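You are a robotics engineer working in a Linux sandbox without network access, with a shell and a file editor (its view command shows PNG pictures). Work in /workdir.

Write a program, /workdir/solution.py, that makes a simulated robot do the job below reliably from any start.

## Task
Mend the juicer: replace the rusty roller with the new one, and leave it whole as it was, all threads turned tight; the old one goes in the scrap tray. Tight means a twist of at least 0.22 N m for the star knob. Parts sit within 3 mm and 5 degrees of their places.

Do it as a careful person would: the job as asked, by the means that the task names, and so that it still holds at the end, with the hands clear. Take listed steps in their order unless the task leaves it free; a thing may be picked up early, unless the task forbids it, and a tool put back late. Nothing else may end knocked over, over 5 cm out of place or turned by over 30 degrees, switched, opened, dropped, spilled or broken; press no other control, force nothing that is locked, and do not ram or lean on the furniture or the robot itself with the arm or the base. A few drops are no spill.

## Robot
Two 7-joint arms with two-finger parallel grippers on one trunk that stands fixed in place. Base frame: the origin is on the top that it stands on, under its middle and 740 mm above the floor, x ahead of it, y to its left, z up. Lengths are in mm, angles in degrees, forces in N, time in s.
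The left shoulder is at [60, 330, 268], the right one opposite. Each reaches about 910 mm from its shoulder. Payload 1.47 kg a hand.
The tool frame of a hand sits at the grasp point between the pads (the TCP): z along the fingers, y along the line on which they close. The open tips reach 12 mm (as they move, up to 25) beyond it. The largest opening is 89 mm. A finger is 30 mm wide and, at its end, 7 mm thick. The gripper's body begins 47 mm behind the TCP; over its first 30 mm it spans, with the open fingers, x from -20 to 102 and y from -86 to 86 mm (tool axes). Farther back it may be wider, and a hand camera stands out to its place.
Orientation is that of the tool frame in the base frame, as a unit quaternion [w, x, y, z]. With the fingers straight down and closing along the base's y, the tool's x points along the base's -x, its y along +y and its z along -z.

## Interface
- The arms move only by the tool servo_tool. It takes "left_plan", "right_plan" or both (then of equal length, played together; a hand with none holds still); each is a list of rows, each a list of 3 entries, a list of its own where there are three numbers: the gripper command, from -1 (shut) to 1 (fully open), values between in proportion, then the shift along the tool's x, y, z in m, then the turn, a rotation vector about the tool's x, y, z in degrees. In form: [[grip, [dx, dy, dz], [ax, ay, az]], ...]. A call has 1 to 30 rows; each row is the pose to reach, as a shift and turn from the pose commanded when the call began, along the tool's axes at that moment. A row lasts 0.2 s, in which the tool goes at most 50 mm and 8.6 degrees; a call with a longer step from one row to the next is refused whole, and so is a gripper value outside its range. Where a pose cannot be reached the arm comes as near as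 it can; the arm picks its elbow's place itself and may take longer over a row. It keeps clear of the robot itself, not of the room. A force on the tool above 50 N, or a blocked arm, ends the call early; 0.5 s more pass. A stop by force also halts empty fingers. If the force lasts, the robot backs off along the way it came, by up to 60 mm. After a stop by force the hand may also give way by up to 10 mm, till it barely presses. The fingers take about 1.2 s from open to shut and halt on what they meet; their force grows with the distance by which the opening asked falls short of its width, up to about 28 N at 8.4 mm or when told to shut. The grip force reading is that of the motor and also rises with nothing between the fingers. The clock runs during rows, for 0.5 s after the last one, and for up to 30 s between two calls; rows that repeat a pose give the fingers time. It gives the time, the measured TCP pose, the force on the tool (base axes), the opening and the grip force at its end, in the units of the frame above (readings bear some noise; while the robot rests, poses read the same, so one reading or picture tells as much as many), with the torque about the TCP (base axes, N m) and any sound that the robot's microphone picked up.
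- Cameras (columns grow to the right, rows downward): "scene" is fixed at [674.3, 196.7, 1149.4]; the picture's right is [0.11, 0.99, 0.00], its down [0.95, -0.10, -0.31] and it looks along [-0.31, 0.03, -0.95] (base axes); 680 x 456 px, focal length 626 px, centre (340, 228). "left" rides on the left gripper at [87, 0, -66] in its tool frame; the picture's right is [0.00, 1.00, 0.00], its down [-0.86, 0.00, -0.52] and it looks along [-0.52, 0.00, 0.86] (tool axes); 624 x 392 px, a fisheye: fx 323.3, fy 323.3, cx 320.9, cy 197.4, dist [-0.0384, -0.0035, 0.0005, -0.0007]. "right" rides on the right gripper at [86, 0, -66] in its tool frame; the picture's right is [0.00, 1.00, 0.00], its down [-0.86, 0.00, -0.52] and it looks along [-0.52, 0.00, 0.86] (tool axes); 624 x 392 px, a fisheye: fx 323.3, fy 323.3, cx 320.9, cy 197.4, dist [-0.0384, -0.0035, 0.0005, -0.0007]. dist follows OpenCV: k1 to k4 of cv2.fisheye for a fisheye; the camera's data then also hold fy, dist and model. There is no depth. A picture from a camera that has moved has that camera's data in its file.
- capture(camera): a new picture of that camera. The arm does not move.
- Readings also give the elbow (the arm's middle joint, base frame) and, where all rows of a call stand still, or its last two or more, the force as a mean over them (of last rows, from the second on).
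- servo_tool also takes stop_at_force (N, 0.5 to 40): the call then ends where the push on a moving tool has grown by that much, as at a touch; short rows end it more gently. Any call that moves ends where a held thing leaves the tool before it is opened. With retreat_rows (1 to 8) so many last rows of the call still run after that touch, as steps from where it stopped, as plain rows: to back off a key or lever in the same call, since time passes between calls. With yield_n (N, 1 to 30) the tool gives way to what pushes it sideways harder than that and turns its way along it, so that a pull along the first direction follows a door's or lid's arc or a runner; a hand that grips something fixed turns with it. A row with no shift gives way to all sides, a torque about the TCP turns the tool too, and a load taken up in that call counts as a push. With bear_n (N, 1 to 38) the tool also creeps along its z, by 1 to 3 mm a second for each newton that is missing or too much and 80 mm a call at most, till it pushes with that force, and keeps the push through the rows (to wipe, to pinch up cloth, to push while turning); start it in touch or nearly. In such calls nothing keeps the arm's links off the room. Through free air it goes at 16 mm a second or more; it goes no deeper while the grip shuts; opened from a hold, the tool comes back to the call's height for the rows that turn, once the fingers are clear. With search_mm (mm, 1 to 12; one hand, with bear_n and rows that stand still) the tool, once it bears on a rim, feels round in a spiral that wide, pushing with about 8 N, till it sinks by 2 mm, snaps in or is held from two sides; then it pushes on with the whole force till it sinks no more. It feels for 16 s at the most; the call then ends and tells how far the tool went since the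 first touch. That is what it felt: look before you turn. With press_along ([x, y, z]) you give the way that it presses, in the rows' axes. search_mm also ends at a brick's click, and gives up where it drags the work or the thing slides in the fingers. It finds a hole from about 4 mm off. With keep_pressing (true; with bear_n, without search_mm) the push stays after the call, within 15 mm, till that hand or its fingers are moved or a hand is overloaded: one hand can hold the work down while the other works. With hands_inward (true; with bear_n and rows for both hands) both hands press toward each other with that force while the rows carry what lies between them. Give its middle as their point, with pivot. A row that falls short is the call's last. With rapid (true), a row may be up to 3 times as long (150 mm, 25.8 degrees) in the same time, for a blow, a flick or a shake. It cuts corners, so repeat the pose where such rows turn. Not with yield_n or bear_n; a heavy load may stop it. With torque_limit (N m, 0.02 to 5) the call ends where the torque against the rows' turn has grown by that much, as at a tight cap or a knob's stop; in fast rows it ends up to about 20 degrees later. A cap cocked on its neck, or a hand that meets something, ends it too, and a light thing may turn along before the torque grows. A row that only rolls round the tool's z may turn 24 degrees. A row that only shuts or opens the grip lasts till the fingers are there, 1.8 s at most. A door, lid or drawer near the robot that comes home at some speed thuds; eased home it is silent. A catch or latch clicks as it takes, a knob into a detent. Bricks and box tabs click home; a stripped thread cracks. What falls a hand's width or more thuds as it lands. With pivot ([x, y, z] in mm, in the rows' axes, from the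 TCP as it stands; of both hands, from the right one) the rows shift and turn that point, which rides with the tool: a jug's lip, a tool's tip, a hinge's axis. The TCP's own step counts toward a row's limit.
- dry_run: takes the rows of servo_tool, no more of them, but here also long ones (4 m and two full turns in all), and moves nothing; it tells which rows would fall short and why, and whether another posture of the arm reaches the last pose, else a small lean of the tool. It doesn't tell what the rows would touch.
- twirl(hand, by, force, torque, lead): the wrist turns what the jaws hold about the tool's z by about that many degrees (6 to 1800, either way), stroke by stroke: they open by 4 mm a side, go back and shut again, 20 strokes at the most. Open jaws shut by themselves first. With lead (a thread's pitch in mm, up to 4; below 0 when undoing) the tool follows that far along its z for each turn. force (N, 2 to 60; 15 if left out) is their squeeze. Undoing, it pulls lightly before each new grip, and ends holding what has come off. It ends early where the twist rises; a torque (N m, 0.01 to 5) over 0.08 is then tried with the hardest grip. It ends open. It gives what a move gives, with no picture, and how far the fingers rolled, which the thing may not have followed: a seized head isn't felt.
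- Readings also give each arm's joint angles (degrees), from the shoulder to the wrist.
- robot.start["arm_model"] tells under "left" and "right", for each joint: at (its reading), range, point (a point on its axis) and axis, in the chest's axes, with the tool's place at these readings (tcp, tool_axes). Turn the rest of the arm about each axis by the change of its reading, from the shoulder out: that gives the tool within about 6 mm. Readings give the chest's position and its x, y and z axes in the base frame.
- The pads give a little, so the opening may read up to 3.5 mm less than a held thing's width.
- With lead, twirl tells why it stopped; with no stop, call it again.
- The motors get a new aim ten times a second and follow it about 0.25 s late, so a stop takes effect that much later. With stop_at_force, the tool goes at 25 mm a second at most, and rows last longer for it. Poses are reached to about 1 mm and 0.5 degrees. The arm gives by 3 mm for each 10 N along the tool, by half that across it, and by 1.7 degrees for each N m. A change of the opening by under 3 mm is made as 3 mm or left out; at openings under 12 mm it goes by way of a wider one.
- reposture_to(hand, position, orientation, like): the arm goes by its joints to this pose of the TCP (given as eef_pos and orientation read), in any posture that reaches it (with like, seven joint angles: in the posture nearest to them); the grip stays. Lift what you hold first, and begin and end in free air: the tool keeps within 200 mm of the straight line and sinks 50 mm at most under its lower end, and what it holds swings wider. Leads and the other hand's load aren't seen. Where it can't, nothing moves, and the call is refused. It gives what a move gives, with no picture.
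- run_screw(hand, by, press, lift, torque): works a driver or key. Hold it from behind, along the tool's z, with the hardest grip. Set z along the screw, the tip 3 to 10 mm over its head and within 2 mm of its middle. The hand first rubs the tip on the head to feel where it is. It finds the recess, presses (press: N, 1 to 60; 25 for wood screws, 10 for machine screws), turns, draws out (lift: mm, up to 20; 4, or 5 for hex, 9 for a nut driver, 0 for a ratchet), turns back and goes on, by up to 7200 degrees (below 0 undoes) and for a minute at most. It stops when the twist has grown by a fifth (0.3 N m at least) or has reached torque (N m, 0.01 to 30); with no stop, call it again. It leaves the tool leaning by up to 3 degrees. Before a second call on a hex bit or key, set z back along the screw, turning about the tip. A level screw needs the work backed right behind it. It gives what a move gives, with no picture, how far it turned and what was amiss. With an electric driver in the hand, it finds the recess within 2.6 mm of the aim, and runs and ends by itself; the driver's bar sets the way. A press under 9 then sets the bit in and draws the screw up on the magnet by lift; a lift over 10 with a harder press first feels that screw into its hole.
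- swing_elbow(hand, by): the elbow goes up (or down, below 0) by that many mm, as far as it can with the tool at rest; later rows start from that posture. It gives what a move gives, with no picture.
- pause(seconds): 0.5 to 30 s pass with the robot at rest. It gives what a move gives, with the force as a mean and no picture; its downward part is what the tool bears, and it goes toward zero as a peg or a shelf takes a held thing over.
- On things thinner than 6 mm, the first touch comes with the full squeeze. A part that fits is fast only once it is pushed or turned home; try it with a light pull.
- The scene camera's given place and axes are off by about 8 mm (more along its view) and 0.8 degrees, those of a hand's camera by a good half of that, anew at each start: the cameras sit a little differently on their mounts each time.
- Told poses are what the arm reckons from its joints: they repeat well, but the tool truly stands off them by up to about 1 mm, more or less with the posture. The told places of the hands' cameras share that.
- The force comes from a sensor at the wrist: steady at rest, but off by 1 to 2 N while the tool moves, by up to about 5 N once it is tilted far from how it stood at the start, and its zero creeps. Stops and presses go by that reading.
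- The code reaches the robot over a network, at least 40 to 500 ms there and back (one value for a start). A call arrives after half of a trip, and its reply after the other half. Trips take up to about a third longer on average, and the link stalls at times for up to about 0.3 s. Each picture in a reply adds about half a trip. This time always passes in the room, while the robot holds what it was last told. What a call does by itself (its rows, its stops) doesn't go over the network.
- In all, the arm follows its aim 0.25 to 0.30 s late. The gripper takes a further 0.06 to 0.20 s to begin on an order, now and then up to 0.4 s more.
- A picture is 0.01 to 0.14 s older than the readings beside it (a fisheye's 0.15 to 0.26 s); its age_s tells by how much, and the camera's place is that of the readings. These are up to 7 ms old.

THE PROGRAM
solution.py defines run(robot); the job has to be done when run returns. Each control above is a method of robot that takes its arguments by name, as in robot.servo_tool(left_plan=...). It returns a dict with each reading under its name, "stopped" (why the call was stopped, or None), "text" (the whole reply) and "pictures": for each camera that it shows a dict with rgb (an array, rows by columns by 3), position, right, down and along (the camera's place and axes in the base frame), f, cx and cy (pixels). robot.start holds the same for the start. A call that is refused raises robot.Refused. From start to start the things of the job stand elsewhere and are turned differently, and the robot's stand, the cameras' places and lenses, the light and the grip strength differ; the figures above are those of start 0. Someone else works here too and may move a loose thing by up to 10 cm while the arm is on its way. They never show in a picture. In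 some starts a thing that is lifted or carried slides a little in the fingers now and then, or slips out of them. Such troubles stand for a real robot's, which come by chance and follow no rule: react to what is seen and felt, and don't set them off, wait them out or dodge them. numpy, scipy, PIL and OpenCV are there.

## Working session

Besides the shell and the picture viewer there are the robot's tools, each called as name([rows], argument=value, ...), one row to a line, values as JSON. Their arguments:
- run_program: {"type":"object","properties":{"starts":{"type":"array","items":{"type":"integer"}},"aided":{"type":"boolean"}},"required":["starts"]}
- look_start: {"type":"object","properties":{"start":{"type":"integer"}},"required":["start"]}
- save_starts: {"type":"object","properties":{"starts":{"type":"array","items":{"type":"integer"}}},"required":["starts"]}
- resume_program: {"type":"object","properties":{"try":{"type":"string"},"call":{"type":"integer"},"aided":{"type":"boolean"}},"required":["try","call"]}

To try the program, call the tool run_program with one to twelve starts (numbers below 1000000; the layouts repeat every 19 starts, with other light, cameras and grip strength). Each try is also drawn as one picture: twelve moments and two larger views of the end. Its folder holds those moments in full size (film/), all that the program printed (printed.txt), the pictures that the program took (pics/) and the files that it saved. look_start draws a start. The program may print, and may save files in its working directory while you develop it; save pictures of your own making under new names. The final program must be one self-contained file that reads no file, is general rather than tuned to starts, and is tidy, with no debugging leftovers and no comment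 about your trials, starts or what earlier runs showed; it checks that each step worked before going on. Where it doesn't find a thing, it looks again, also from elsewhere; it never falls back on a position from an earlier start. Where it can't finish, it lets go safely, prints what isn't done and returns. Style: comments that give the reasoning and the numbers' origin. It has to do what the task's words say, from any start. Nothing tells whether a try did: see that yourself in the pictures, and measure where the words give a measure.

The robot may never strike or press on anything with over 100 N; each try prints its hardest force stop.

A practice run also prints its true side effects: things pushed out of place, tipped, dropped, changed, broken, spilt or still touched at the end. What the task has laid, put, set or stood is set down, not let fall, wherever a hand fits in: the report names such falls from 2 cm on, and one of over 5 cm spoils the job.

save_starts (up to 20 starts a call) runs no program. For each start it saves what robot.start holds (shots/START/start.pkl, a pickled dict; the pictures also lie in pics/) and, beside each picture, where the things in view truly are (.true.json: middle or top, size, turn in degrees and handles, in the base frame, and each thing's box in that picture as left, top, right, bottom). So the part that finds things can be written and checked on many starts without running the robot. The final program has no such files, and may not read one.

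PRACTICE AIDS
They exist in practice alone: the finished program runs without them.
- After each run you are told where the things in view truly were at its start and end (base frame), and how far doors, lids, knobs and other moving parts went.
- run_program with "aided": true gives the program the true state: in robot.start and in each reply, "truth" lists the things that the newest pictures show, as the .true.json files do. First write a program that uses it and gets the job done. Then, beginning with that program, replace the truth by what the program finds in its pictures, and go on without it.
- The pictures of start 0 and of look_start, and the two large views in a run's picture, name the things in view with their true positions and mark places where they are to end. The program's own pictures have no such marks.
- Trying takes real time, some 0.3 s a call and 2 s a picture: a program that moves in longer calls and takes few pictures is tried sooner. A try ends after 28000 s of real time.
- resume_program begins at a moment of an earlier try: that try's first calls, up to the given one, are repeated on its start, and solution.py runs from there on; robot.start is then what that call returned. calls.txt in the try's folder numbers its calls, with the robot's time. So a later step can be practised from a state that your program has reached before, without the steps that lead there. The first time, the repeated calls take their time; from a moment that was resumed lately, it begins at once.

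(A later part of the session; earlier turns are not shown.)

```bash
cd /workdir && cat src/m_arm.py
```

```text
ROOM_TO_GRIP = 2.5  # things are seen to within 1 mm, and the hand stands up to 1 mm off


def hand_balls(opening):
    """Balls (x, y, z, radius) that cover the hand, in the tool's frame, as pictures of it show."""
    pad = opening / 2
    # The tips swing on an arc: 12 mm beyond the TCP when open, 24 mm from half open on.
    tip = np.interp(opening, (40, 70, 89), (24, 19, 12))
    # Each finger hangs on a flat, bent lever whose knuckle stands out far.
    knuckle = np.array([np.interp(opening, (0, 48, 89), ends) for ends in ((48, 69, 80), (-43, -54, -72))])
    lever = [knuckle, (knuckle + (pad + 26, tip - 60)) / 2, (knuckle + (48, -80)) / 2]
    balls = [(86, 0, -86, 27), (50, 0, -108, 18), (-42, 0, -97, 23), (-42, 0, -120, 23)]
    balls += [(0, 0, -79, 32)] + [(0, 0, z, 46) for z in (-165, -205, -250)]
    for side in (-1, 1):
        balls += [(x, side * (pad + 4), tip - 4, 4) for x in (-11, 0, 11)]
        balls += [(x, side * (pad + 6), tip - back, 6) for x in (-9, 0, 9) for back in (13, 25, 37)]
        balls += [(0, side * (pad + 16), tip - 56, 17)] + [(0, side * y, z, 9) for y, z in lever]
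        balls += [(x, side * y, -61, 15) for x in (-10, 10) for y in (14, 39)]
        balls += [(0, side * 23, z, 32) for z in (-86, -118)]
    return np.array(balls, float)


def finger_solids(opening):
    """What the fingers hide from the hand's camera, with 2 mm to spare."""
    pad, tip = opening / 2, np.interp(opening, (40, 70, 89), (24, 19, 12))
    solids = [box((-25, 25), (-60, 60), (-90, -44), "hand")]
    for side in (-1, 1):
        solids += [box((-17, 17), side * np.array([pad - 1.5, pad + 15]), (tip - 50, tip + 2), "hand"),
                   box((-20, 20), side * np.array([pad - 1.5, pad + 42]), (-70, tip - 36), "hand")]
    return solids


def covering_balls(solids):
    """Balls along each cylinder, or all over each box."""
    balls = []
    for solid in solids:
        radius = solid.half[0] if solid.is_round else solid.half.min()
        spans = [np.linspace(-1, 1, int(h / max(radius, 9)) + 1) * max(h - radius / 2, 0)
                 if h > radius or solid.is_round and i == 2 else [0.0] for i, h in enumerate(solid.half)]
        balls += [(*solid.frame(p), radius) for p in itertools.product(*spans)]
    return np.array(balls, float).reshape(-1, 4)


def stance(point, heading, tilt=0.0):
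    """A pose of the hand as five numbers, which paths can blend."""
    return np.array([*point, heading, tilt], float)


def pinch(point, heading, tilt, depth, floor=0.0):
    """The stance that has a point between the pads, depth mm beyond the TCP.

    Where the pads' lower corner would come within 4 mm of the floor, the point moves toward that corner.
    """
    spot, corner = hand_pose((0, 0, 0), heading, tilt)([(0, 0, depth), (-15 * np.sign(tilt), 0, 24)])
    below = max(spot[2] - corner[2], 0.1)
    spot += (corner - spot) * np.clip((floor + 4 + below - point[2]) / below, 0, 0.85)
    return stance(point - spot, heading, tilt)


def raised(five, by):
    return five + (0, 0, by, 0, 0)


def pose_of(five):
    return hand_pose(five[:3], five[3], five[4])


def alike(a, b):
    return np.linalg.norm((a - b)[:3]) < 8 and abs(wrap(a[3] - b[3])) < 12 and abs(a[4] - b[4]) < 8


def blend(corners, step, turn_step):
    """Stances along straight lines through the corners, without the first."""
    out = []
    for a, b in zip(corners, corners[1:]):
        count = max(np.linalg.norm(b[:3] - a[:3]) / step, np.linalg.norm(b[3:] - a[3:]) / turn_step)
        count = math.ceil(count - 1e-3)
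        out += [a + (b - a) * (i + 1) / count for i in range(count)]
    return out


class Arm:
    """One arm: its readings, its plain moves and the planning of free paths."""

    def __init__(self, robot, hand):
        start = robot.start
        chest = Frame(start["chest position"], np.array(start["chest axes"], float).T)
        self.robot, self.hand = robot, hand
        self.linkage = Linkage(start["arm_model"][hand], chest)
        self.foot = self.linkage.shoulder * (1, 1, 0)
        self.read(start)
        self.aim, self.jaws = self.pose, self.opening
        self.load, self.load_width = [], 0.0
        self.mount = Frame()  # how far its camera sits off the told place
        self.dice = np.random.default_rng(0)

    def order(self, control, **arguments):
        try:
            reply = getattr(self.robot, control)(**arguments)
        except self.robot.Refused as refusal:
            raise Trouble(f"the robot refused an order ({refusal})") from refusal
        self.read(reply)
        return reply["stopped"]

    def read(self, reply):
        def reading(name):
            return np.array(reply[f"{self.hand}_{name}"], float)

        w, x, y, z = reading("orientation")
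        self.pose = Frame(reading("eef_pos"), Rotation.from_quat([x, y, z, w]).as_matrix())
        self.joints, self.torque = reading("joint angles"), reading("wrist_torque")
        self.force = reading("mean force" if f"{self.hand}_mean force" in reply else "ft_force")
        self.opening, self.squeeze = float(reading("opening")), float(reading("grasp_force"))

    @property
    def at(self):
        return stance(self.aim.p, heading_of(self.aim), tilt_of(self.aim))

    def near(self, five):
        """The hand's stance, its heading within half a turn of the given one's."""
        at = self.at
        at[3] = five[3] + wrap(at[3] - five[3])
        return at

    def rows(self, poses):
        grip = float(np.clip(self.jaws / 44.5 - 1, -1, 1))
        return [[grip, (self.aim.local(pose.p) / 1000).tolist(),
                 turn_vector(self.aim.R.T @ pose.R).tolist()] for pose in poses]

    def call(self, rows, end, **options):
        """Plays rows that end at this pose; gives the reason if they were cut short."""
        stopped = self.order("servo_tool", **{f"{self.hand}_plan": rows}, **options)
        # The measured pose lags the commanded one by friction, and by 6 mm under a push of 20 N,
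        # so the command is kept as long as it is known.
        astray = np.linalg.norm(self.pose.p - end.p) > 10 or np.linalg.norm(turn_vector(self.pose.R.T @ end.R)) > 3
        self.aim = self.pose if stopped or astray or "bear_n" in options else end
        # A thing may also go between two calls; then only the opening tells.
        if "left the tool" in (stopped or "") or self.load and self.opening < self.load_width - 4:
            raise Lost("the thing slipped out of the fingers")
        return stopped or ("fell short" if astray else None)

    def play(self, stances, **options):
        poses = [pose_of(five) for five in stances]
        # 20 rows of 8 degrees keep a call's turn under the half turn at which it would wrap.
        for first in range(0, len(poses), 20):
            part = poses[first:first + 20]
            stopped = self.call(self.rows(part), part[-1], **options)
            if stopped:
                return stopped
        return None

    def move(self, *corners, step=40.0):
        """Through free air; the last 6 mm are slow, so that the arm is at rest for a picture."""
        corners = [self.near(corners[0]), *corners]
        stances = blend(corners, step, 8.0)
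        if not stances:
            return
        before = ([corners[0]] + stances)[-2]
        stances[-1:] = [before + (stances[-1] - before) * part for part in (0.75, 1.0, 1.0)]
        stopped = self.play(stances)
        if stopped:
            raise Trouble(f"a move through free air ended early ({stopped})")
        # Nothing pushes the hand here, so the reading tells where the command has got to.
        miss = self.aim.inverse() * self.pose
        self.aim = self.aim.nudged(np.concatenate([miss.p, turn_vector(miss.R)]) / 2)

    def feel(self, goal, force, slowly=0.0):
        """A straight move that ends at a touch; tells whether it did.

        The stop comes 0.3 s late, so the last mm are made at half the speed.
        """
        start = self.near(goal)
        length = np.linalg.norm((goal - start)[:3])
        between = goal + (start - goal) * min(1.0, slowly / max(length, 0.01))
        stances = blend([start, between], 5.0, 3.0) + blend([between, goal], 2.5, 3.0)
        return bool(self.play(stances + [goal, goal], stop_at_force=force))

    def touch_down(self, goal, force, slowly):
        """Sinks to the goal and up to 8 mm further; gives how far above it the touch came."""
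        touched = self.feel(raised(goal, -8), force, slowly + 8)
        return self.pose.p[2] - goal[2] if touched else -math.inf

    def roll(self, angle, rise, pace=23.0, pull=0.0, **options):
        """Turns the upright hand anticlockwise as it rises, then pulls up by some mm."""
        count = math.ceil(abs(angle) / pace)
        steps = [(rise * (i + 1) / count, angle * (i + 1) / count) for i in range(count)]
        steps += [(rise + pull, angle)] * 3
        grip = self.rows([self.aim])[0][0]
        rows = [[grip, [0.0, 0.0, -up / 1000], [0.0, 0.0, -by]] for up, by in [(0.0, 0.0)] + steps]
        return self.call(rows, self.aim * upright((0, 0, -rise - pull), -angle), **options)

    def grip(self, opening):
        self.jaws = opening
        self.call(self.rows([self.aim]), self.aim)

    def body(self, joints):
        """Balls round the upper arm and the forearm, whose housings stand out sideways."""
        points = self.linkage.forward(joints)[1]
        upper = [(*points[1] + (points[3] - points[1]) * part, 85) for part in (0.0, 0.35, 0.7, 1.0)]
        fore = [(*points[3] + (points[4] - points[3]) * part, 72) for part in (0.25, 0.5, 0.75, 1.0)]
        return np.array(upper + fore)

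    def column(self):
        """The arm's own foot and shoulder."""
        x, y, _ = self.foot
        return [post(x, y, 64, (0, 10), "white"), post(x, y, 50, (0, 200), "white"),
                post(x, y, 60, (170, 330), "white")]

    def solids(self):
        """The whole arm, as an obstacle for the other one."""
        points = self.linkage.forward(self.joints)[1]
        hand = [post(0, 0, max(60, self.opening), (-310, 25), "white"),
                box((0, 112), (-25, 25), (-115, -60), "black")]
        links = [rod(points[1], points[3], 90, "white"), rod(points[3], points[4], 80, "white")]
        return self.column() + links + placed(hand, self.pose)

    def gaps(self, stances, obstacles, opening=None, load=None):
        """The least gap of hand and load at each stance."""
        balls = np.vstack([hand_balls(self.opening if opening is None else opening),
                           covering_balls(self.load if load is None else load)])
        points = np.array([pose_of(five)(balls[:, :3]) for five in stances])
        return clearance(obstacles + self.column(), points, balls[:, 3]).min(1)

    def keeps_clear(self, postures, obstacles):
        """Whether the links stay 10 mm off everything, or at least as far as in the first posture."""
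        bodies = np.array([self.body(posture) for posture in postures])
        gaps = clearance(obstacles, bodies[:, 1:, :3], bodies[:, 1:, 3]).min(1)
        return gaps.min() >= min(gaps[0] - 1, 10)

    def trace(self, joints, stances, obstacles, swing=0.0, airy=-1):
        """The joints at the end of a path, or None if the arm can't follow it freely; and its halts.

        Before and after its first airy stances it halts to swing the elbow, and between them if need be.
        """
        linkage, postures, halts = self.linkage, [joints], []
        for index, five in enumerate(stances):
            if index <= airy and (index in (0, airy) or index > halts[-1] + 2 and abs(linkage.swing(joints) - swing) > 65):
                postures += linkage.swung(joints, swing)[1:]
                halts.append(index)
            joints = linkage.follow(postures[-1], pose_of(five))
            # The shoulder is about to turn over when the third joint passes 90 degrees, the wrist when it straightens.
            if joints is None or abs(joints[2]) > 90 > abs(postures[0][2]) or joints[5] < min(15, postures[0][5] - 5):
                return None, halts
            postures.append(joints)
        return (joints if self.keeps_clear(postures, obstacles) else None), halts

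    def detours(self, start, joints, goal):
        """Paths up, across and down, straight or bowed round the shoulder, the shortest first.

        After them come the same paths with their corners shaken, to get out from under something.
        """
        paths = []
        a, b = start[:3] * (1, 1, 0) - self.foot, goal[:3] * (1, 1, 0) - self.foot
        swing = wrap(bearing(b) - bearing(a))
        top = max(start[2], goal[2])
        # The wrist's stop lies about where the camera faces the shoulder; the turn must not pass there.
        wound = joints[6] * np.sign(self.linkage.forward(joints)[2][6, 2])
        spin = wrap(goal[3] - bearing(b)) - wound - wrap(start[3] - bearing(a) - wound) + swing
        heights = [top] + [z for z in (130, 175, 215, 255, 295, 345, 400) if z > top + 10]
        for height, bow in itertools.product(heights, (0, 260, 340)):
            up, over, end = start.copy(), goal.copy(), goal.copy()
            up[2] = over[2] = height
            over[3] = end[3] = start[3] + spin
            corners = [start, up, over, end]
            if bow:
                for index, part in enumerate((0.25, 0.75)):
                    via = up + (over - up) * index
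                    via[:2] = (self.foot + bow * level(bearing(a) + swing * part))[:2]
                    corners.insert(2 + index, via)
            paths.append(corners)
        paths.sort(key=lambda corners: len(blend(corners, 20.0, 4.0)))
        yield from paths
        for corners in paths * 2:
            yield [start, *(five + self.dice.normal(0, (55, 55, 25, 0, 0)) for five in corners[1:-1]), corners[-1]]

    def route(self, goal, obstacles, then=(), start=None, joints=None, opening=None, load=None):
        """A free way to the goal, or None: its legs, the elbow's swing and the joints after it.

        The arm must also be able to follow the stances that come then.
        """
        start, joints = (self.at, self.joints) if start is None else (start, joints)
        ends = self.gaps([start, goal], obstacles, opening, load)
        if ends[1] < 0 or not self.spans([goal, *then]):
            return None

        def is_free(corners):
            stances = np.array([start] + blend(corners, 12.0, 6.0))
            # 18 mm of room on the way; near its ends the path is as tight as they are.
            near = [min(gap, 18) - 1 + 0.15 * np.linalg.norm((stances - five)[:, :2], axis=1)
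                    for gap, five in zip(ends, (start, corners[-1]))]
            return self.spans(stances[4::2]) and (
                self.gaps(stances, obstacles, opening, load) >= np.minimum(17, np.minimum(*near))).all()

        for corners in itertools.islice(filter(is_free, self.detours(start, joints, goal)), 0, 7, 2):
            path = blend(corners, 40.0, 8.0)
            rest = [corners[-1]] + blend([five + corners[-1] - goal for five in (goal, *then)], 40.0, 12.0)
            for swing in (0, 60, -60):
                after, halts = self.trace(joints, path + rest, obstacles, swing, len(path))
                if after is not None:
                    return [path[a:b] for a, b in zip(halts, halts[1:])], swing, after
        return None

    def approaches(self, goals, rise, obstacles, opening, load=None, **state):
        """Those goals that the hand can come straight down on from rise mm, each with the joints there."""
        for goal in goals:
            above = raised(goal, rise)
            if (self.spans([goal]) and self.gaps([goal], obstacles, opening, [])[0] >= ROOM_TO_GRIP
                    and self.gaps(blend([goal, above], 8.0, 8.0), obstacles, opening, []).min() >= ROOM_TO_GRIP):
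                found = self.route(above, obstacles, [goal], opening=opening, load=load, **state)
                if found:
                    yield goal, found[2]

    def spans(self, stances):
        """A quick test of reach: the elbow's range lets the wrist be 134 to 649 mm from the shoulder."""
        return all(152 < self.linkage.stretch(pose_of(five)) < 640 for five in stances)

    def go_above(self, goals, rise, obstacles, opening, suits=None):
        """Goes rise mm above the first goal that will do, and gives that goal, or None."""
        for goal, joints in self.approaches(goals, rise, obstacles, opening):
            if ((suits is None or suits(goal, joints))
                    and self.travel(raised(goal, rise), obstacles, [goal]) and self.allowed([goal])):
                return goal
        return None

    def outward(self, point):
        return bearing(point[:2] - self.foot[:2])

    def headings(self, point, step=15):
        """Headings for the hand over a point, from the wrist's mid-range out."""
        return [self.outward(point) + by for by in sorted(range(-135, 136, step), key=abs)]

    def roll_range(self, obstacles, opening):
        """How far the hand can turn on the spot, clockwise and anticlockwise."""
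        at, limits = self.at, []
        for way in (-15, 15):
            joints, angle = self.joints, 0
            while way * (wrap(at[3] - self.outward(at)) + angle + way) <= 15 * 140:
                step = [at + (0, 0, 0, angle + way, 0)]
                joints = self.trace(joints, step, obstacles)[0]
                if joints is None or self.gaps(step, obstacles, opening, [])[0] < 3:
                    break
                angle += way
            limits.append(angle)
        return limits

    def swing_elbow(self, swing, obstacles):
        """As far as the robot will, by postures so close together that the hand stays within 3 mm."""
        x, y, z, w = Rotation.from_matrix(self.aim.R).as_quat().tolist()
        for posture in self.linkage.swung(self.joints, swing)[1:]:
            if not self.keeps_clear([self.joints, posture], obstacles):
                return
            try:
                self.order("reposture_to", hand=self.hand, position=self.aim.p.tolist(), orientation=[w, x, y, z],
                           like=posture.tolist())
            except Trouble:
                return

    def allowed(self, stances):
        """Asks the robot, which knows its own shape best, about up to 20 rows."""
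        rows = self.rows([pose_of(five) for five in stances[::-2][::-1]])
        return "fall short" not in self.robot.dry_run(**{f"{self.hand}_plan": rows})["text"]

    def travel(self, goal, obstacles, then=()):
        """Goes to the goal if there is a free path; gently with a load."""
        found = self.route(goal, obstacles, then)
        if found is None:
            return False
        legs, swing, _ = found
        for leg in legs:
            while leg:
                # The elbow may swing less far than planned, so the way is checked from where it truly is.
                self.swing_elbow(swing, obstacles)
                piece = leg[:20]
                while piece and self.trace(self.joints, piece, obstacles)[0] is None:
                    piece = piece[:len(piece) // 2]
                if not (piece and self.allowed(piece)):
                    return False
                self.move(*piece, step=20.0 if self.load else 45.0)
                leg = leg[len(piece):]
        self.swing_elbow(swing, obstacles)
        return True

    def loosen(self, obstacles):
        """Short free moves, the best of 80 chance ones each, till all joints are 12 degrees off their stops."""
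        def leeway(joints):
            return -1.0 if joints is None else np.abs(self.linkage.range.T - joints).min()

        for _ in range(4):
            if leeway(self.joints) > 12:
                break
            least, ways = min(self.gaps([self.at], obstacles)[0] - 1, 17), []
            for change in self.dice.normal((0, 0, 20, 0, 0), (40, 40, 30, 25, 20), (80, 5)):
                path = blend([self.at, self.at + change], 12.0, 6.0)
                if self.gaps(path, obstacles).min() > least and self.spans(path):
                    ways.append((leeway(self.trace(self.joints, path, obstacles)[0]), path))
            gain, path = max(ways, key=lambda way: way[0], default=(0.0, None))
            if gain > leeway(self.joints) + 3 and self.allowed(path):
                self.move(path[-1], step=20.0)

    def unwind(self, obstacles):
        """A shoulder that has turned over comes back as the arm reaches far out with its elbow aside."""
        self.loosen(obstacles)
        for by in (0, 20, -20, 40, -40, 60, -60):
            heading = self.outward(self.at) + by
            if abs(self.joints[2]) > 90:
                self.travel(stance(self.foot + 560 * level(heading) + 300 * UP, heading), obstacles)
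```

```bash
cd /workdir && cat src/0_head.py src/b_things.py src/p_parts.py
```

```text
"""Mend the cane juicer: swap its rusty roller for the new one.

Lengths are in mm, angles in degrees, forces in N, torques in N m.
"""

import copy
import functools
import itertools
import math

import cv2
import numpy as np
from scipy.spatial.transform import Rotation


class Trouble(Exception):
    """A step did not work out."""


class Stuck(Trouble):
    """No grasp can be had on a part where it lies."""

    def __init__(self, part):
        super().__init__(f"the {part.name} is out of reach")
        self.part = part


class Lost(Trouble):
    """The thing that was held has left the fingers."""




# ---------------------------------------------------------------------------
# The things, as measured in calibrated pictures and by touch
# ---------------------------------------------------------------------------

# The juicer's frame lies on the bench midway between the studs, x along the
# machine and y away from the label. Edges of the paint "unsure" aren't fitted.
STUDS = ((-84.0, 0.0), (84.0, 0.0))
BUSHES = ((23.5, -13.6), (-23.5, -13.6), (0.0, 27.1))
BED_TOP, ROLLER_SEAT, PLATE_SEAT, KNOB_SEAT, STUD_TOP = 43.0, 82.0, 123.0, 131.0, 143.0

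BED = [box((-100, 100), (-43, 56), (35, BED_TOP), "green"),
       box((-110, -60), (-49.5, 62.5), (0, 35), "brown"),
       box((60, 110), (-49.5, 62.5), (0, 35), "brown")]
BED += [post(x, y, 10.5, (BED_TOP, BED_TOP + 0.1), "brass") for x, y in BUSHES]
BED += [post(x, y, 7, (BED_TOP, BED_TOP + 0.2), "unsure") for x, y in BUSHES]
FITTINGS = [box((-60, 60), (-43, 56), (0, 35), "unsure"), box((-134, 134), (-5, 18), (0, 3), "unsure")]
FITTINGS += [post(x, y, 9, (BED_TOP, PLATE_SEAT), "unsure") for x, y in STUDS]
FITTINGS += [post(x, y, 4, (PLATE_SEAT, STUD_TOP), "unsure") for x, y in STUDS]

# The plate's frame is on its underside, between the stud holes.
HANDLE_Y = 6.5
PLATE = [box((-100, 100), (-43, 56), (0, 8), "green"),
         box((-33, 33), (HANDLE_Y - 6.5, HANDLE_Y + 6.5), (32, 43), "black"),
         box((-31.5, -22.5), (HANDLE_Y - 5.5, HANDLE_Y + 5.5), (8, 32), "black"),
         box((22.5, 31.5), (HANDLE_Y - 5.5, HANDLE_Y + 5.5), (8, 32), "black")]
PLATE_MARKS = [box((-45.2, 45.2), (-40.7, -27.4), (8, 8.1), "paper")]
PLATE_MARKS += [post(x, y, 10.5, (8, 8.1), "brass") for x, y in BUSHES]
PLATE_MARKS += [post(x, y, 7, (8, 8.2), "unsure") for x, y in BUSHES]

# The knob's frame is under its sleeve, KNOB_GRIP below the TCP of a hand that
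# turns it. Its thread is six turns of 1 mm.
KNOB_GRIP, THREAD = 30.0, 6.0
KNOB = [post(0, 0, 17.5, (14.5, 27), "black"), post(0, 0, 9, (0, 14.5), "brass")]
STAR = [post(0, 0, 15.4, (14.5, 26.6), "black"), KNOB[1]]
STAR += [post(*10.3 * level(angle)[:2], 7.1, (14.5, 25.9), "black") for angle in range(30, 360, 60)]

PIN = 23.0  # how far a roller's pins stand out of its body


def roller(side="unsure", ends="unsure"):
    """A roller about its middle, z along its axis."""
    return [post(0, 0, 22, (-39, 39), side), post(0, 0, 6, (-62, 62), side),
            post(0, 0, 21.9, (-39.1, 39.1), ends)]


TRAY = [box((-90, 90), (-55, 55), (0, 4), "blue")]
TRAY += [box((x - 1.5, x + 1.5), (-55, 55), (0, 36), "blue") for x in (-88.5, 88.5)]
TRAY += [box((-90, 90), (y - 1.5, y + 1.5), (0, 36), "blue") for y in (-53.5, 53.5)]

# The block with a hole, in which a roller can stand.
BLOCK_TOP = 26.0
BLOCK = [box((-30, 30), (-30, 30), (0, BLOCK_TOP), "brown"), post(0, 0, 8, (26, 26.1), "hole"),
         box((-54, 54), (-11, 11), (0, 3), "unsure")]

# The leaflet's frame is the middle of its front edge; it leans back over its foot.
LEAFLET = [box((-210, 210), (0, 297), (-2, 0), "paper").placed(Frame(axes=turn((1, 0, 0), 63))),
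           box((-210, 210), (2, 193), (0, 2), "unsure"), box((-210, 210), (135, 193), (0, 200), "unsure")]

# Heights from which to look for a fallen thing: on the block, the bed, the plate, the pins.
FLOORS = (22.0, BED_TOP, 80.0, 110.0, KNOB_SEAT, STUD_TOP + 2)

# The mast between the two arms, in the base frame.
MAST = [post(0, 0, 50, (0, 92), "unsure"), box((-125, 73), (-28, 28), (90, 106), "unsure"),
        rod((-8, 0, 100), (-190, 0, 800), 24, "unsure")]

# The juicer is screwed to its bench, so the walls, the canes that are racked on one
# and the wall shelf with its brackets have their places in the juicer's frame.
BENCH = ((-700, 700), (-325, 535))
ROOM = [box(*BENCH, (-40, 0), "wood"),
        box((-1000, 1500), (550, 700), (-100, 1500), "unsure"),
        box((-1000, -875), (-1000, 700), (-100, 1500), "unsure"),
        box((-875, -780), (-1000, -270), (-100, 1500), "unsure"),
        box((-470, 440), (410, 550), (670, 715), "unsure"),
        box((-365, -325), (410, 550), (570, 715), "unsure"),
        box((300, 340), (410, 550), (570, 715), "unsure")]


# ---------------------------------------------------------------------------
# The parts: how each is found, and how it may be gripped
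# ---------------------------------------------------------------------------

class Part:
    """A thing with its pose on the bench or, while it is held, its pose in the tool's frame (grip)."""

    colour, size, height = "", (), 0.0  # the patch that the search looks for
    sure = 0.3  # the share of its edges that a fit must find; a fit to bare bench gets under 0.2
    slack = (15, 10)  # how far a guess may be off, in mm and degrees
    foot, middle = 0.0, 0.0  # heights on its own axis
    handled = False  # what is handled may fall, and come to rest anyhow
    rough = False  # whether it is gripped just anyhow, to get it out of a tight corner

    def __init__(self, name, model):
        self.name, self.model = name, model
        self.home = self.pose = self.grip = self.last_seen = None

    @property
    def standing(self):
        return self.pose is not None and self.pose.R[2, 2] > 0.98

    def near_home(self, height):
        """Within the task's 3 mm and 5 degrees of its place in the juicer, or up to height mm above that."""
        if self.pose is None or self.home is None:
            return False
        x, y, z = self.pose.p - self.home.p
        return math.hypot(x, y) < 3 and -3 < z < height and self.pose.R[2, 2] > math.cos(math.radians(5))

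    @property
    def in_place(self):
        return self.near_home(3)

    def lose(self, where):
        self.pose, self.last_seen = None, where

    def looks(self):
        """The model whose edges are fitted."""
        return self.model

    def guesses(self, find, tumbled):
        """Rough poses, given a function that finds patches; if tumbled, also those after a fall."""
        return find(self.colour, self.size, self.height)

    def fit(self, views, pose, scenery, free=False):
        """Fits its place and its turn on the bench; if free, also its height and its lean."""
        axis, (shift, swivel) = pose.R[:, 2], self.slack
        frame = upright(pose((0, 0, self.middle)), pose.yaw if abs(axis[2]) > 0.98 else bearing(axis))
        slack = (shift, shift, 15 * free, 15 * (free or abs(axis[2]) < 0.05), 15 * free, swivel)
        moved, share = fit(views, placed(self.looks(), frame.inverse() * pose), frame, slack, scenery)
        pose = moved * frame.inverse() * pose
        if self.handled and self.colour in ("black", "rust") and len(views) > 1:
            # Any dark corner offers edges to a dark thing. Where it truly is, over half of it has its colour.
            share *= ramp(coverage(views, placed(self.looks(), pose), scenery), 0.05, 0.4)
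        if free:
            # A thing at rest neither floats nor sinks into another; the balls are good to some mm.
            balls = covering_balls(placed(self.model, pose))
            share *= -18 < clearance(scenery, balls[:, :3], balls[:, 3]).min() < 8
        return pose, share

    def swivel(self, before):
        """How far it has turned on the bench, where that matters to the grip."""
        if abs(self.pose.R[2, 2]) > 0.95:
            return 0.0
        return wrap(2 * (bearing(self.pose.R[:, 2]) - bearing(before.R[:, 2]))) / 2

    def taken(self, grip):
        """Its frame as it is reckoned with in the hand."""
        return grip

    def fills(self, opening):
        """The pads give by up to 3.5 mm."""
        return self.width - 4.5 < opening < self.width + 2


class Tray(Part):
    colour, size, height = "blue", (180, 110), 20.0

    def holds(self, part):
        if part.pose is None:
            return False
        x, y, z = np.abs(self.pose.local(part.pose.p))
        return x < 70 and y < 40 and z < 32


class Block(Part):
    colour, size, height = "rust", (60, 60), BLOCK_TOP
    sure = 0.45


class Leaflet(Part):
    colour, size, height = "grey", (420, 50), 20.0
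    slack = (30, 6)

    def guesses(self, find, tumbled):
        return [frame * upright((0, 0, 0), flip) for frame in super().guesses(find, tumbled)[:2] for flip in (0, 180)]


class Knob(Part):
    colour, size, height = "black", (34,), 22.0
    sure, slack, middle, handled = 0.25, (8, 15), 20.75, True
    width, opening, rise = 34.0, 48.0, 55.0  # rise: how far above its grasp the hand is clear of it
    play = 4.5  # how far off its height may be felt when it is seated
    footprint = [(0, 0, 20)]  # discs (x, y, radius) that cover it on the bench
    leans = (0, 90, -90)  # how it may be set down, the best first
    righting = 3  # so many of its first grasps, when it lies, serve to stand it up

    @property
    def in_place(self):
        """On its stud, screwed down or not."""
        return self.near_home(THREAD + 4)

    def looks(self):
        return STAR

    def guesses(self, find, tumbled):
        """On its sleeve; or on its head or the head's rim, and then the brass sleeve gives it away."""
        poses = super().guesses(find, tumbled)
        for frame in find("brass", (17,), 21)[:2] if tumbled else []:
            poses.append(pointing(frame.p + 27 * UP, -UP))
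            poses += [pointing(frame.p + 17 * UP - 7 * level(angle), level(angle)) for angle in range(0, 360, 45)]
        return poses

    def fit(self, views, pose, scenery, free=False):
        """The star repeats every 60 degrees, and a fit draws it in from 15."""
        fits = [super().fit(views, pose, scenery, free)]
        if fits[0][1] > 0.1:
            for spin in (20, 40):
                fits.append(super().fit(views, fits[0][0] * upright((0, 0, 0), spin), scenery, free))
        return max(fits, key=lambda found: found[1])

    def fills(self, opening):
        """Roughly taken, it may be held by anything from its sleeve to its diagonal."""
        return 13 < opening < 41 if self.rough else super().fills(opening)

    def rough_grasps(self, arm):
        """Any way round, and with ever less of the pads, down to 4 mm from their edges."""
        middle = self.pose((0, 0, 18))
        middle[2] = lowest(placed(self.model, self.pose)) + 18
        return [stance(middle - hand_pose((0, 0, 0), heading, tilt)((x, 0, z)), heading, tilt)
                for x, z in ((0, 13), (0, 18), (7, 18), (-7, 18), (11, 20), (-11, 20))
                for tilt in (0, -12, 12, -22, 22, -33, 33, 45) for heading in arm.headings(middle, 9)]

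    def grasps(self, arm):
        """Always across the head. Near the bench the hand can tilt from -40 to 58 degrees, which
        is enough to give a fallen knob a quarter turn; failing that, it is only moved."""
        head, axis = self.pose((0, 0, self.middle)), self.pose.R[:, 2]
        if self.in_place:
            ways = itertools.product(arm.headings(head), [0])
        elif abs(axis[2]) > 0.95:
            tilts = (0, 20, -20, 35, -35, 50) if self.standing else (54, -37, 0)
            ways = [(heading, tilt) for tilt in tilts for heading in arm.headings(head)]
        else:
            ways = [(bearing(-axis), 54), (bearing(-axis), 50), (bearing(axis), -37)]
            ways += [(bearing(axis) + side, tilt) for tilt in (0, 25, -25, 45, -37) for side in (0, 180)]
        # An upright hand covers the head with its pads, whose tips stay 6 mm above the knob's foot.
        floor = lowest(placed(self.model, self.pose))
        return [pinch(head, heading, tilt, 17 if tilt else KNOB_GRIP - self.middle, floor) for heading, tilt in ways]


class Plate(Part):
    colour, size, height = "green", (200, 99), 8.0
    sure, handled = 0.45, True
    width, opening, rise, play = 13.0, 36.0, 55.0, 3.0
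    footprint = [(x, HANDLE_Y, 58) for x in (-55, 0, 55)]
    leans, righting = (0,), 8

    def looks(self):
        return PLATE + PLATE_MARKS

    def guesses(self, find, tumbled):
        return [frame * upright((0, 0, 0), flip) * Frame((0, -HANDLE_Y, 0))
                for frame in super().guesses(find, tumbled)[:2] for flip in (0, 180)]

    def swivel(self, before):
        return wrap(self.pose.yaw - before.yaw)

    def rough_grasps(self, arm):
        return []

    def grasps(self, arm):
        """The pads cover the handle's bar, and their tips pass 4 mm above the rollers' pins."""
        sides = sorted((0, 180), key=lambda side: abs(wrap(self.home.yaw + side - arm.outward(self.home.p))))
        bar, slope = self.pose((0, HANDLE_Y, 37.5)), math.degrees(math.asin(self.pose.R[2, 0]))
        return [pinch(bar, self.pose.yaw + side, tilt + (-slope if side else slope), 11.5)
                for tilt in (0, 15, -15, 30) for side in sides]


class Roller(Part):
    """Both of its ends are alike, so its frame's z is kept pointing upward, or toward the wrist."""

    slack, foot, handled, rusty = (10, 12), -62.0, True, False
    play, leans, righting = 8.0, (90, -90), 10
    footprint = [(0, 0, 62)]

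    @property
    def width(self):
        return 81.0 if self.rough else 44.0

    @property
    def opening(self):
        """Wide round a roller that a touch would tip off its pin."""
        return 89.0 if self.rough else 55.0 if not self.standing else 57.0 if self.in_place else 72.0

    @property
    def rise(self):
        return 50.0 if self.pose is not None and self.pose.R[2, 2] < 0.5 else 80.0

    @property
    def colour(self):
        return "rust" if self.rusty else "grey"

    @property
    def sure(self):
        """Any step may pass for an edge of polished steel, so more of them are asked for."""
        return 0.3 if self.rusty else 0.5

    def looks(self):
        return roller("rust", "rust") if self.rusty else roller("mirror", "steel")

    def guesses(self, find, tumbled):
        """Standing on a pin, lying, or leaning on something with one end."""
        poses = [frame.shifted(62 * UP) for frame in find(self.colour, (44,), 101)[:2]]
        for frame in find(self.colour, (78, 44), 32)[:2]:
            poses.append(pointing(frame.p + 22 * UP, frame.R[:, 0]))
            poses += [pointing(frame.p + 40 * UP, side * frame.R[:, 0] + 0.7 * UP) for side in (-1, 1) if tumbled]
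        return poses

    def fit(self, views, pose, scenery, free=False):
        pose, share = super().fit(views, pose, scenery, free or 0.3 < pose.R[2, 2] < 0.9 and len(views) > 1)
        return (pose if pose.R[2, 2] >= 0 else pose * HALF_TURN), share

    def taken(self, grip):
        """Gripped across the body, it turns till it lies flat against the pads."""
        grip = grip if grip.R[2, 2] < 0 else grip * HALF_TURN
        skew = 0.0 if self.rough else math.degrees(math.asin(grip.R[1, 2]))
        return Frame(grip.p, turn(unit(np.cross((0, 1, 0), grip.R[:, 2])), skew) @ grip.R)

    def rough_grasps(self, arm):
        """One that has rolled up against something leaves room for the fingers only at its end faces.

        The tips stay 2 mm off the pins even after the 4 mm that they advance as they shut.
        """
        axis = self.pose.R[:, 2]
        return [pinch(self.pose.p, bearing(axis) + side, tilt, 12 + 4 + 6 + 2)
                for tilt in (0, 15, -15, 30, -30, 45) for side in (90, -90) if axis[2] < 0.15]

    def grasps(self, arm):
        """Across the body. A standing roller is held high, so that it hangs; a lying one at its middle,
        and the new one so that a quarter turn of the hand will stand it up."""
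        middle, axis = self.pose.p, self.pose.R[:, 2]
        if self.in_place:
            ways = itertools.product((0, -10, 10, -20, 20), self.ring_headings(arm))
        else:
            ways = itertools.product((0, -12, 12, -24, 24, -36, 36), arm.headings(middle))
        if self.standing:
            # Held off the pads' middle, it leaves the fingers more room on one side.
            return [pinch(middle + 21 * UP + aside * level(heading), heading, tilt, 12)
                    for tilt, heading in ways for aside in ((-4, 4) if tilt else (0,))]
        # In a tight place it is taken a little askew, off its middle, and with less of the pads.
        tilts, floor = (52, 58, 45, 35, -37, -25, 25, -12, 12, 0), lowest(placed(self.model, self.pose))
        return [pinch(middle + along * axis, bearing(axis) + side + skew, tilt, 17 if skew else 12, floor)
                for skew in (0, 7, -7, 18, -18) for along in ((20, 0, -15) if axis[2] > 0.3 else (0, 18, -18))
                for tilt in (tilts[::-1] if self.rusty else tilts) for side in (0, 180)]

    def ring_headings(self, arm):
        """Between its two neighbours the fingers fit only when they close along the ring of rollers."""
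        return sorted((self.home.yaw, self.home.yaw + 180), key=lambda h: abs(wrap(h - arm.outward(self.home.p))))
```

```bash
cd /workdir && cat src/a_geometry.py src/k_kin.py; cat build.py; cat dev/e8.py; cat dev/f.sh
```

```text
# ---------------------------------------------------------------------------
# Geometry
# ---------------------------------------------------------------------------

UP = np.array([0.0, 0.0, 1.0])


def unit(v):
    return v / np.linalg.norm(v)


def wrap(angle):
    return (angle + 180.0) % 360.0 - 180.0


def bearing(v):
    return math.degrees(math.atan2(v[1], v[0]))


def level(angle):
    """The level unit vector with this bearing."""
    return np.array([math.cos(math.radians(angle)), math.sin(math.radians(angle)), 0.0])


def turn(axis, angle):
    x, y, z = axis
    cross = np.array([[0.0, -z, y], [z, 0.0, -x], [-y, x, 0.0]])
    a = math.radians(angle)
    return np.eye(3) + math.sin(a) * cross + (1.0 - math.cos(a)) * cross @ cross


def turn_vector(matrix):
    return Rotation.from_matrix(matrix).as_rotvec(degrees=True)


class Frame:
    """A rigid pose: its axes (as columns) and its origin."""

    def __init__(self, origin=(0.0, 0.0, 0.0), axes=None):
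        self.p = np.array(origin, float)
        self.R = np.eye(3) if axes is None else np.array(axes, float)

    def __call__(self, points):
        return np.asarray(points, float) @ self.R.T + self.p

    def __mul__(self, other):
        return Frame(self(other.p), self.R @ other.R)

    def local(self, points):
        return (np.asarray(points, float) - self.p) @ self.R

    def inverse(self):
        return Frame(-self.R.T @ self.p, self.R.T)

    def shifted(self, by):
        return Frame(self.p + by, self.R)

    def nudged(self, six):
        """Shifted by six[:3] mm and turned by six[3:] degrees, in its own axes."""
        return self * Frame(six[:3], Rotation.from_rotvec(six[3:], degrees=True).as_matrix())

    @property
    def yaw(self):
        return bearing(self.R[:, 0])


HALF_TURN = Frame(axes=np.diag([1.0, -1.0, -1.0]))


def upright(origin, yaw=0.0):
    return Frame(origin, turn(UP, yaw))


def pointing(origin, axis):
    """A frame whose z is this axis and whose y is level."""
    axis = unit(np.asarray(axis, float))
    y = np.cross(UP, axis)
    y = unit(y) if np.linalg.norm(y) > 1e-6 else np.array([0.0, 1.0, 0.0])
    return Frame(origin, np.column_stack([np.cross(y, axis), y, axis]))


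def hand_pose(point, heading, tilt=0.0):
    """The tool with its fingers down and its camera toward this bearing.

    A tilt about the closing line raises the camera's side.
    """
    x = level(heading)
    axes = np.column_stack([x, np.cross(-UP, x), -UP])
    return Frame(point, axes @ turn((0.0, 1.0, 0.0), tilt))


def heading_of(pose):
    return bearing(np.cross(pose.R[:, 1], -UP))


def tilt_of(pose):
    return math.degrees(math.atan2(pose.R[:, 2] @ level(heading_of(pose)), -pose.R[2, 2]))


class Solid:
    """A box, or a cylinder along its own z, with the name of its paint."""

    def __init__(self, frame, half, is_round, paint):
        self.frame, self.half = frame, np.array(half, float)
        self.is_round, self.paint = is_round, paint

    def placed(self, frame):
        return Solid(frame * self.frame, self.half, self.is_round, self.paint)

    @property
    def lowest(self):
        x, y, z = np.abs(self.frame.R[2]) * self.half
        return self.frame.p[2] - z - (math.hypot(x, y) if self.is_round else x + y)

    def distance(self, points):
        """How far the points lie outside the surface (below zero inside)."""
        q = np.abs(self.frame.local(points))
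        if self.is_round:
            q = np.stack([np.hypot(q[..., 0], q[..., 1]), q[..., 2]], -1) - self.half[1:]
        else:
            q = q - self.half
        return np.linalg.norm(np.maximum(q, 0.0), axis=-1) + np.minimum(q.max(-1), 0.0)

    def depth(self, eye, rays):
        """How far each unit ray from the eye goes till it enters (inf for a miss)."""
        out = np.full(len(rays), np.inf)
        to = self.frame.p - eye
        slack = to @ to - self.half @ self.half
        near = np.flatnonzero(rays @ to > math.sqrt(slack)) if slack > 0 else np.arange(len(rays))
        o, d = self.frame.local(eye), rays[near] @ self.frame.R + 1e-9
        first, second = (-self.half - o) / d, (self.half - o) / d
        enter, leave = np.minimum(first, second).max(1), np.maximum(first, second).min(1)
        if self.is_round:
            a, b = (d[:, :2] ** 2).sum(1), d[:, :2] @ o[:2]
            square = b * b - a * (o[:2] @ o[:2] - self.half[0] ** 2)
            root = np.sqrt(np.maximum(square, 0.0))
            enter = np.maximum(enter, (-b - root) / a)
            leave = np.where(square > 0, np.minimum(leave, (root - b) / a), -1.0)
        hit = (enter < leave) & (leave > 0)
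        out[near[hit]] = np.maximum(enter[hit], 0.0)
        return out


def box(xs, ys, zs, paint):
    spans = np.array([xs, ys, zs], float)
    return Solid(Frame(spans.mean(1)), np.ptp(spans, axis=1) / 2, False, paint)


def post(x, y, radius, zs, paint):
    return Solid(Frame((x, y, np.mean(zs))), (radius, radius, np.ptp(zs) / 2), True, paint)


def rod(a, b, radius, paint):
    a, b = np.asarray(a, float), np.asarray(b, float)
    half = (radius, radius, np.linalg.norm(b - a) / 2)
    return Solid(pointing((a + b) / 2, b - a), half, True, paint)


def placed(solids, frame):
    return [solid.placed(frame) for solid in solids]


def lowest(solids):
    return min(solid.lowest for solid in solids)


def clearance(solids, points, radii=0.0):
    """For each ball, the gap to the nearest of the solids."""
    gaps = np.full(np.shape(points)[:-1], 1e4)
    for solid in solids:
        gaps = np.minimum(gaps, solid.distance(points))
    return gaps - radii


# ---------------------------------------------------------------------------
# The arm
# ---------------------------------------------------------------------------

class Linkage:
    """One arm's joints, from robot.start["arm_model"], in the base frame."""

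    def __init__(self, model, chest):
        self.zero = np.array(model["at"], float)
        self.range = np.array(model["range"], float)
        self.points = chest(model["point"])
        self.axes = [unit(chest.R @ axis) for axis in np.array(model["axis"], float)]
        self.tool = chest * Frame(model["tcp"], np.array(model["tool_axes"], float).T)
        self.shoulder = self.points[0]

    def forward(self, joints):
        """The tool's pose, and each joint's point and axis."""
        R, p = np.eye(3), np.zeros(3)
        points, axes = np.empty((7, 3)), np.empty((7, 3))
        for i, angle in enumerate(joints - self.zero):
            points[i], axes[i] = R @ self.points[i] + p, R @ self.axes[i]
            R = R @ turn(self.axes[i], angle)
            p = points[i] - R @ self.points[i]
        return Frame(p, R) * self.tool, points, axes

    def follow(self, joints, pose):
        """The joints after a short step to the pose, or None if it is out of reach.

        The arm's own controller takes the least joint motion, and so does this.
        """
        # Joints keep 3 degrees off their stops, or as far as they were.
        low, high = np.minimum(self.range[:, 0] + 3, joints), np.maximum(self.range[:, 1] - 3, joints)
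        for _ in range(7):
            tool, points, axes = self.forward(joints)
            spin = pose.R @ tool.R.T
            spin = np.array([spin[2, 1] - spin[1, 2], spin[0, 2] - spin[2, 0], spin[1, 0] - spin[0, 1]])
            error = np.concatenate([(pose.p - tool.p) / 300.0, spin / 2])
            if np.linalg.norm(error) < 0.002:
                return joints if ((joints >= low) & (joints <= high)).all() else None
            jacobian = np.vstack([np.cross(axes, tool.p - points).T / 300.0, axes.T])
            step = jacobian.T @ np.linalg.solve(jacobian @ jacobian.T + 1e-4 * np.eye(6), error)
            joints = joints + np.degrees(step)
        return None

    def swing(self, joints):
        """A measure, in degrees, of how far the elbow has swung aside from the top of its circle."""
        wrist = self.forward(joints)[1][4] - self.shoulder
        return wrap(joints[0] - np.sign(self.axes[0][2]) * bearing(wrist)) - joints[2]

    def swung(self, joints, goal):
        """Postures, the tool at rest, that swing the elbow to the goal or as near as it gets.

        Left alone, the elbow drifts aside as the hand moves about, and the joints wind up to their stops.
        """
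        postures, tool, miss = [joints], self.forward(joints)[0], goal - self.swing(joints)
        while abs(miss) > 25:
            joints = self.follow(joints + np.sign(miss) * np.array([18, 0, -18, 0, 0, 0, 0]), tool)
            if joints is None or abs(goal - self.swing(joints)) > abs(miss) - 4:
                break
            postures.append(joints)
            miss = goal - self.swing(joints)
        return postures

    def stretch(self, pose):
        """How far the wrist is from the shoulder. It lies 247 mm behind the TCP and 76 mm to the near side."""
        x, y, z = pose.local(self.shoulder)
        return math.hypot(math.hypot(x, y) - 76, z + 247)
import sys,glob,re
src=''.join(open(p).read() for p in sorted(glob.glob('/workdir/src/*.py')))
if 'final' in sys.argv:
    src=''.join(l for l in src.splitlines(True) if not l.lstrip().startswith('dbg(') and '# DEV' not in l)
else:
    src+=''.join(open(p).read() for p in ['/workdir/dev/rec.py']+sys.argv[1:])
open('/workdir/solution.py','w').write(src)

# ---- experiment: deliberate drops while carrying ----
_run=run
def run(robot):
    rng=np.random.default_rng(int(robot.start['pictures']['scene']['rgb'].sum())%100000)
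    S={'left':None,'n':0,'count':{}}
    _hold,_move=Handling.hold,Arm.move
    def hold(self,part):
        _hold(self,part)
        c=S['count'].get(part.name,0); most={'star knob':3,'cheek plate':0}.get(part.name,1)
        S['left']=int(rng.integers(3,16)) if c<most and rng.random()<0.6 else None; S['part']=part.name
    def move(self,*corners,step=40.0):
        if self.load and S['left'] is not None:
            st=blend([self.near(corners[0]),*corners],step,8.0)
            if len(st)>S['left']:
                k=S['left']; S['left']=None; S['count'][S['part']]=S['count'].get(S['part'],0)+1
                if k>0: self.play(st[:k])
                self.load=[]; self.grip(self.opening+20); dbg('DROPPED',S['part'],self.at)
                raise Lost('dropped on purpose')
            S['left']-=len(st)
        return _move(self,*corners,step=step)
    Handling.hold,Arm.move=hold,move
    _run(robot)
#!/bin/bash
cd /workdir; (timeout 570 python3 dev/fall.py $1 $2 ${A:-0 1 4 7} > tmp/o1.txt 2>&1 &  timeout 570 python3 dev/fall.py $1 $2 ${B:-3 12 8 14} > tmp/o2.txt 2>&1; wait); cat tmp/o1.txt tmp/o2.txt | sed -e 's/np.float64//' | tr -s ' ' | cut -c1-220
```

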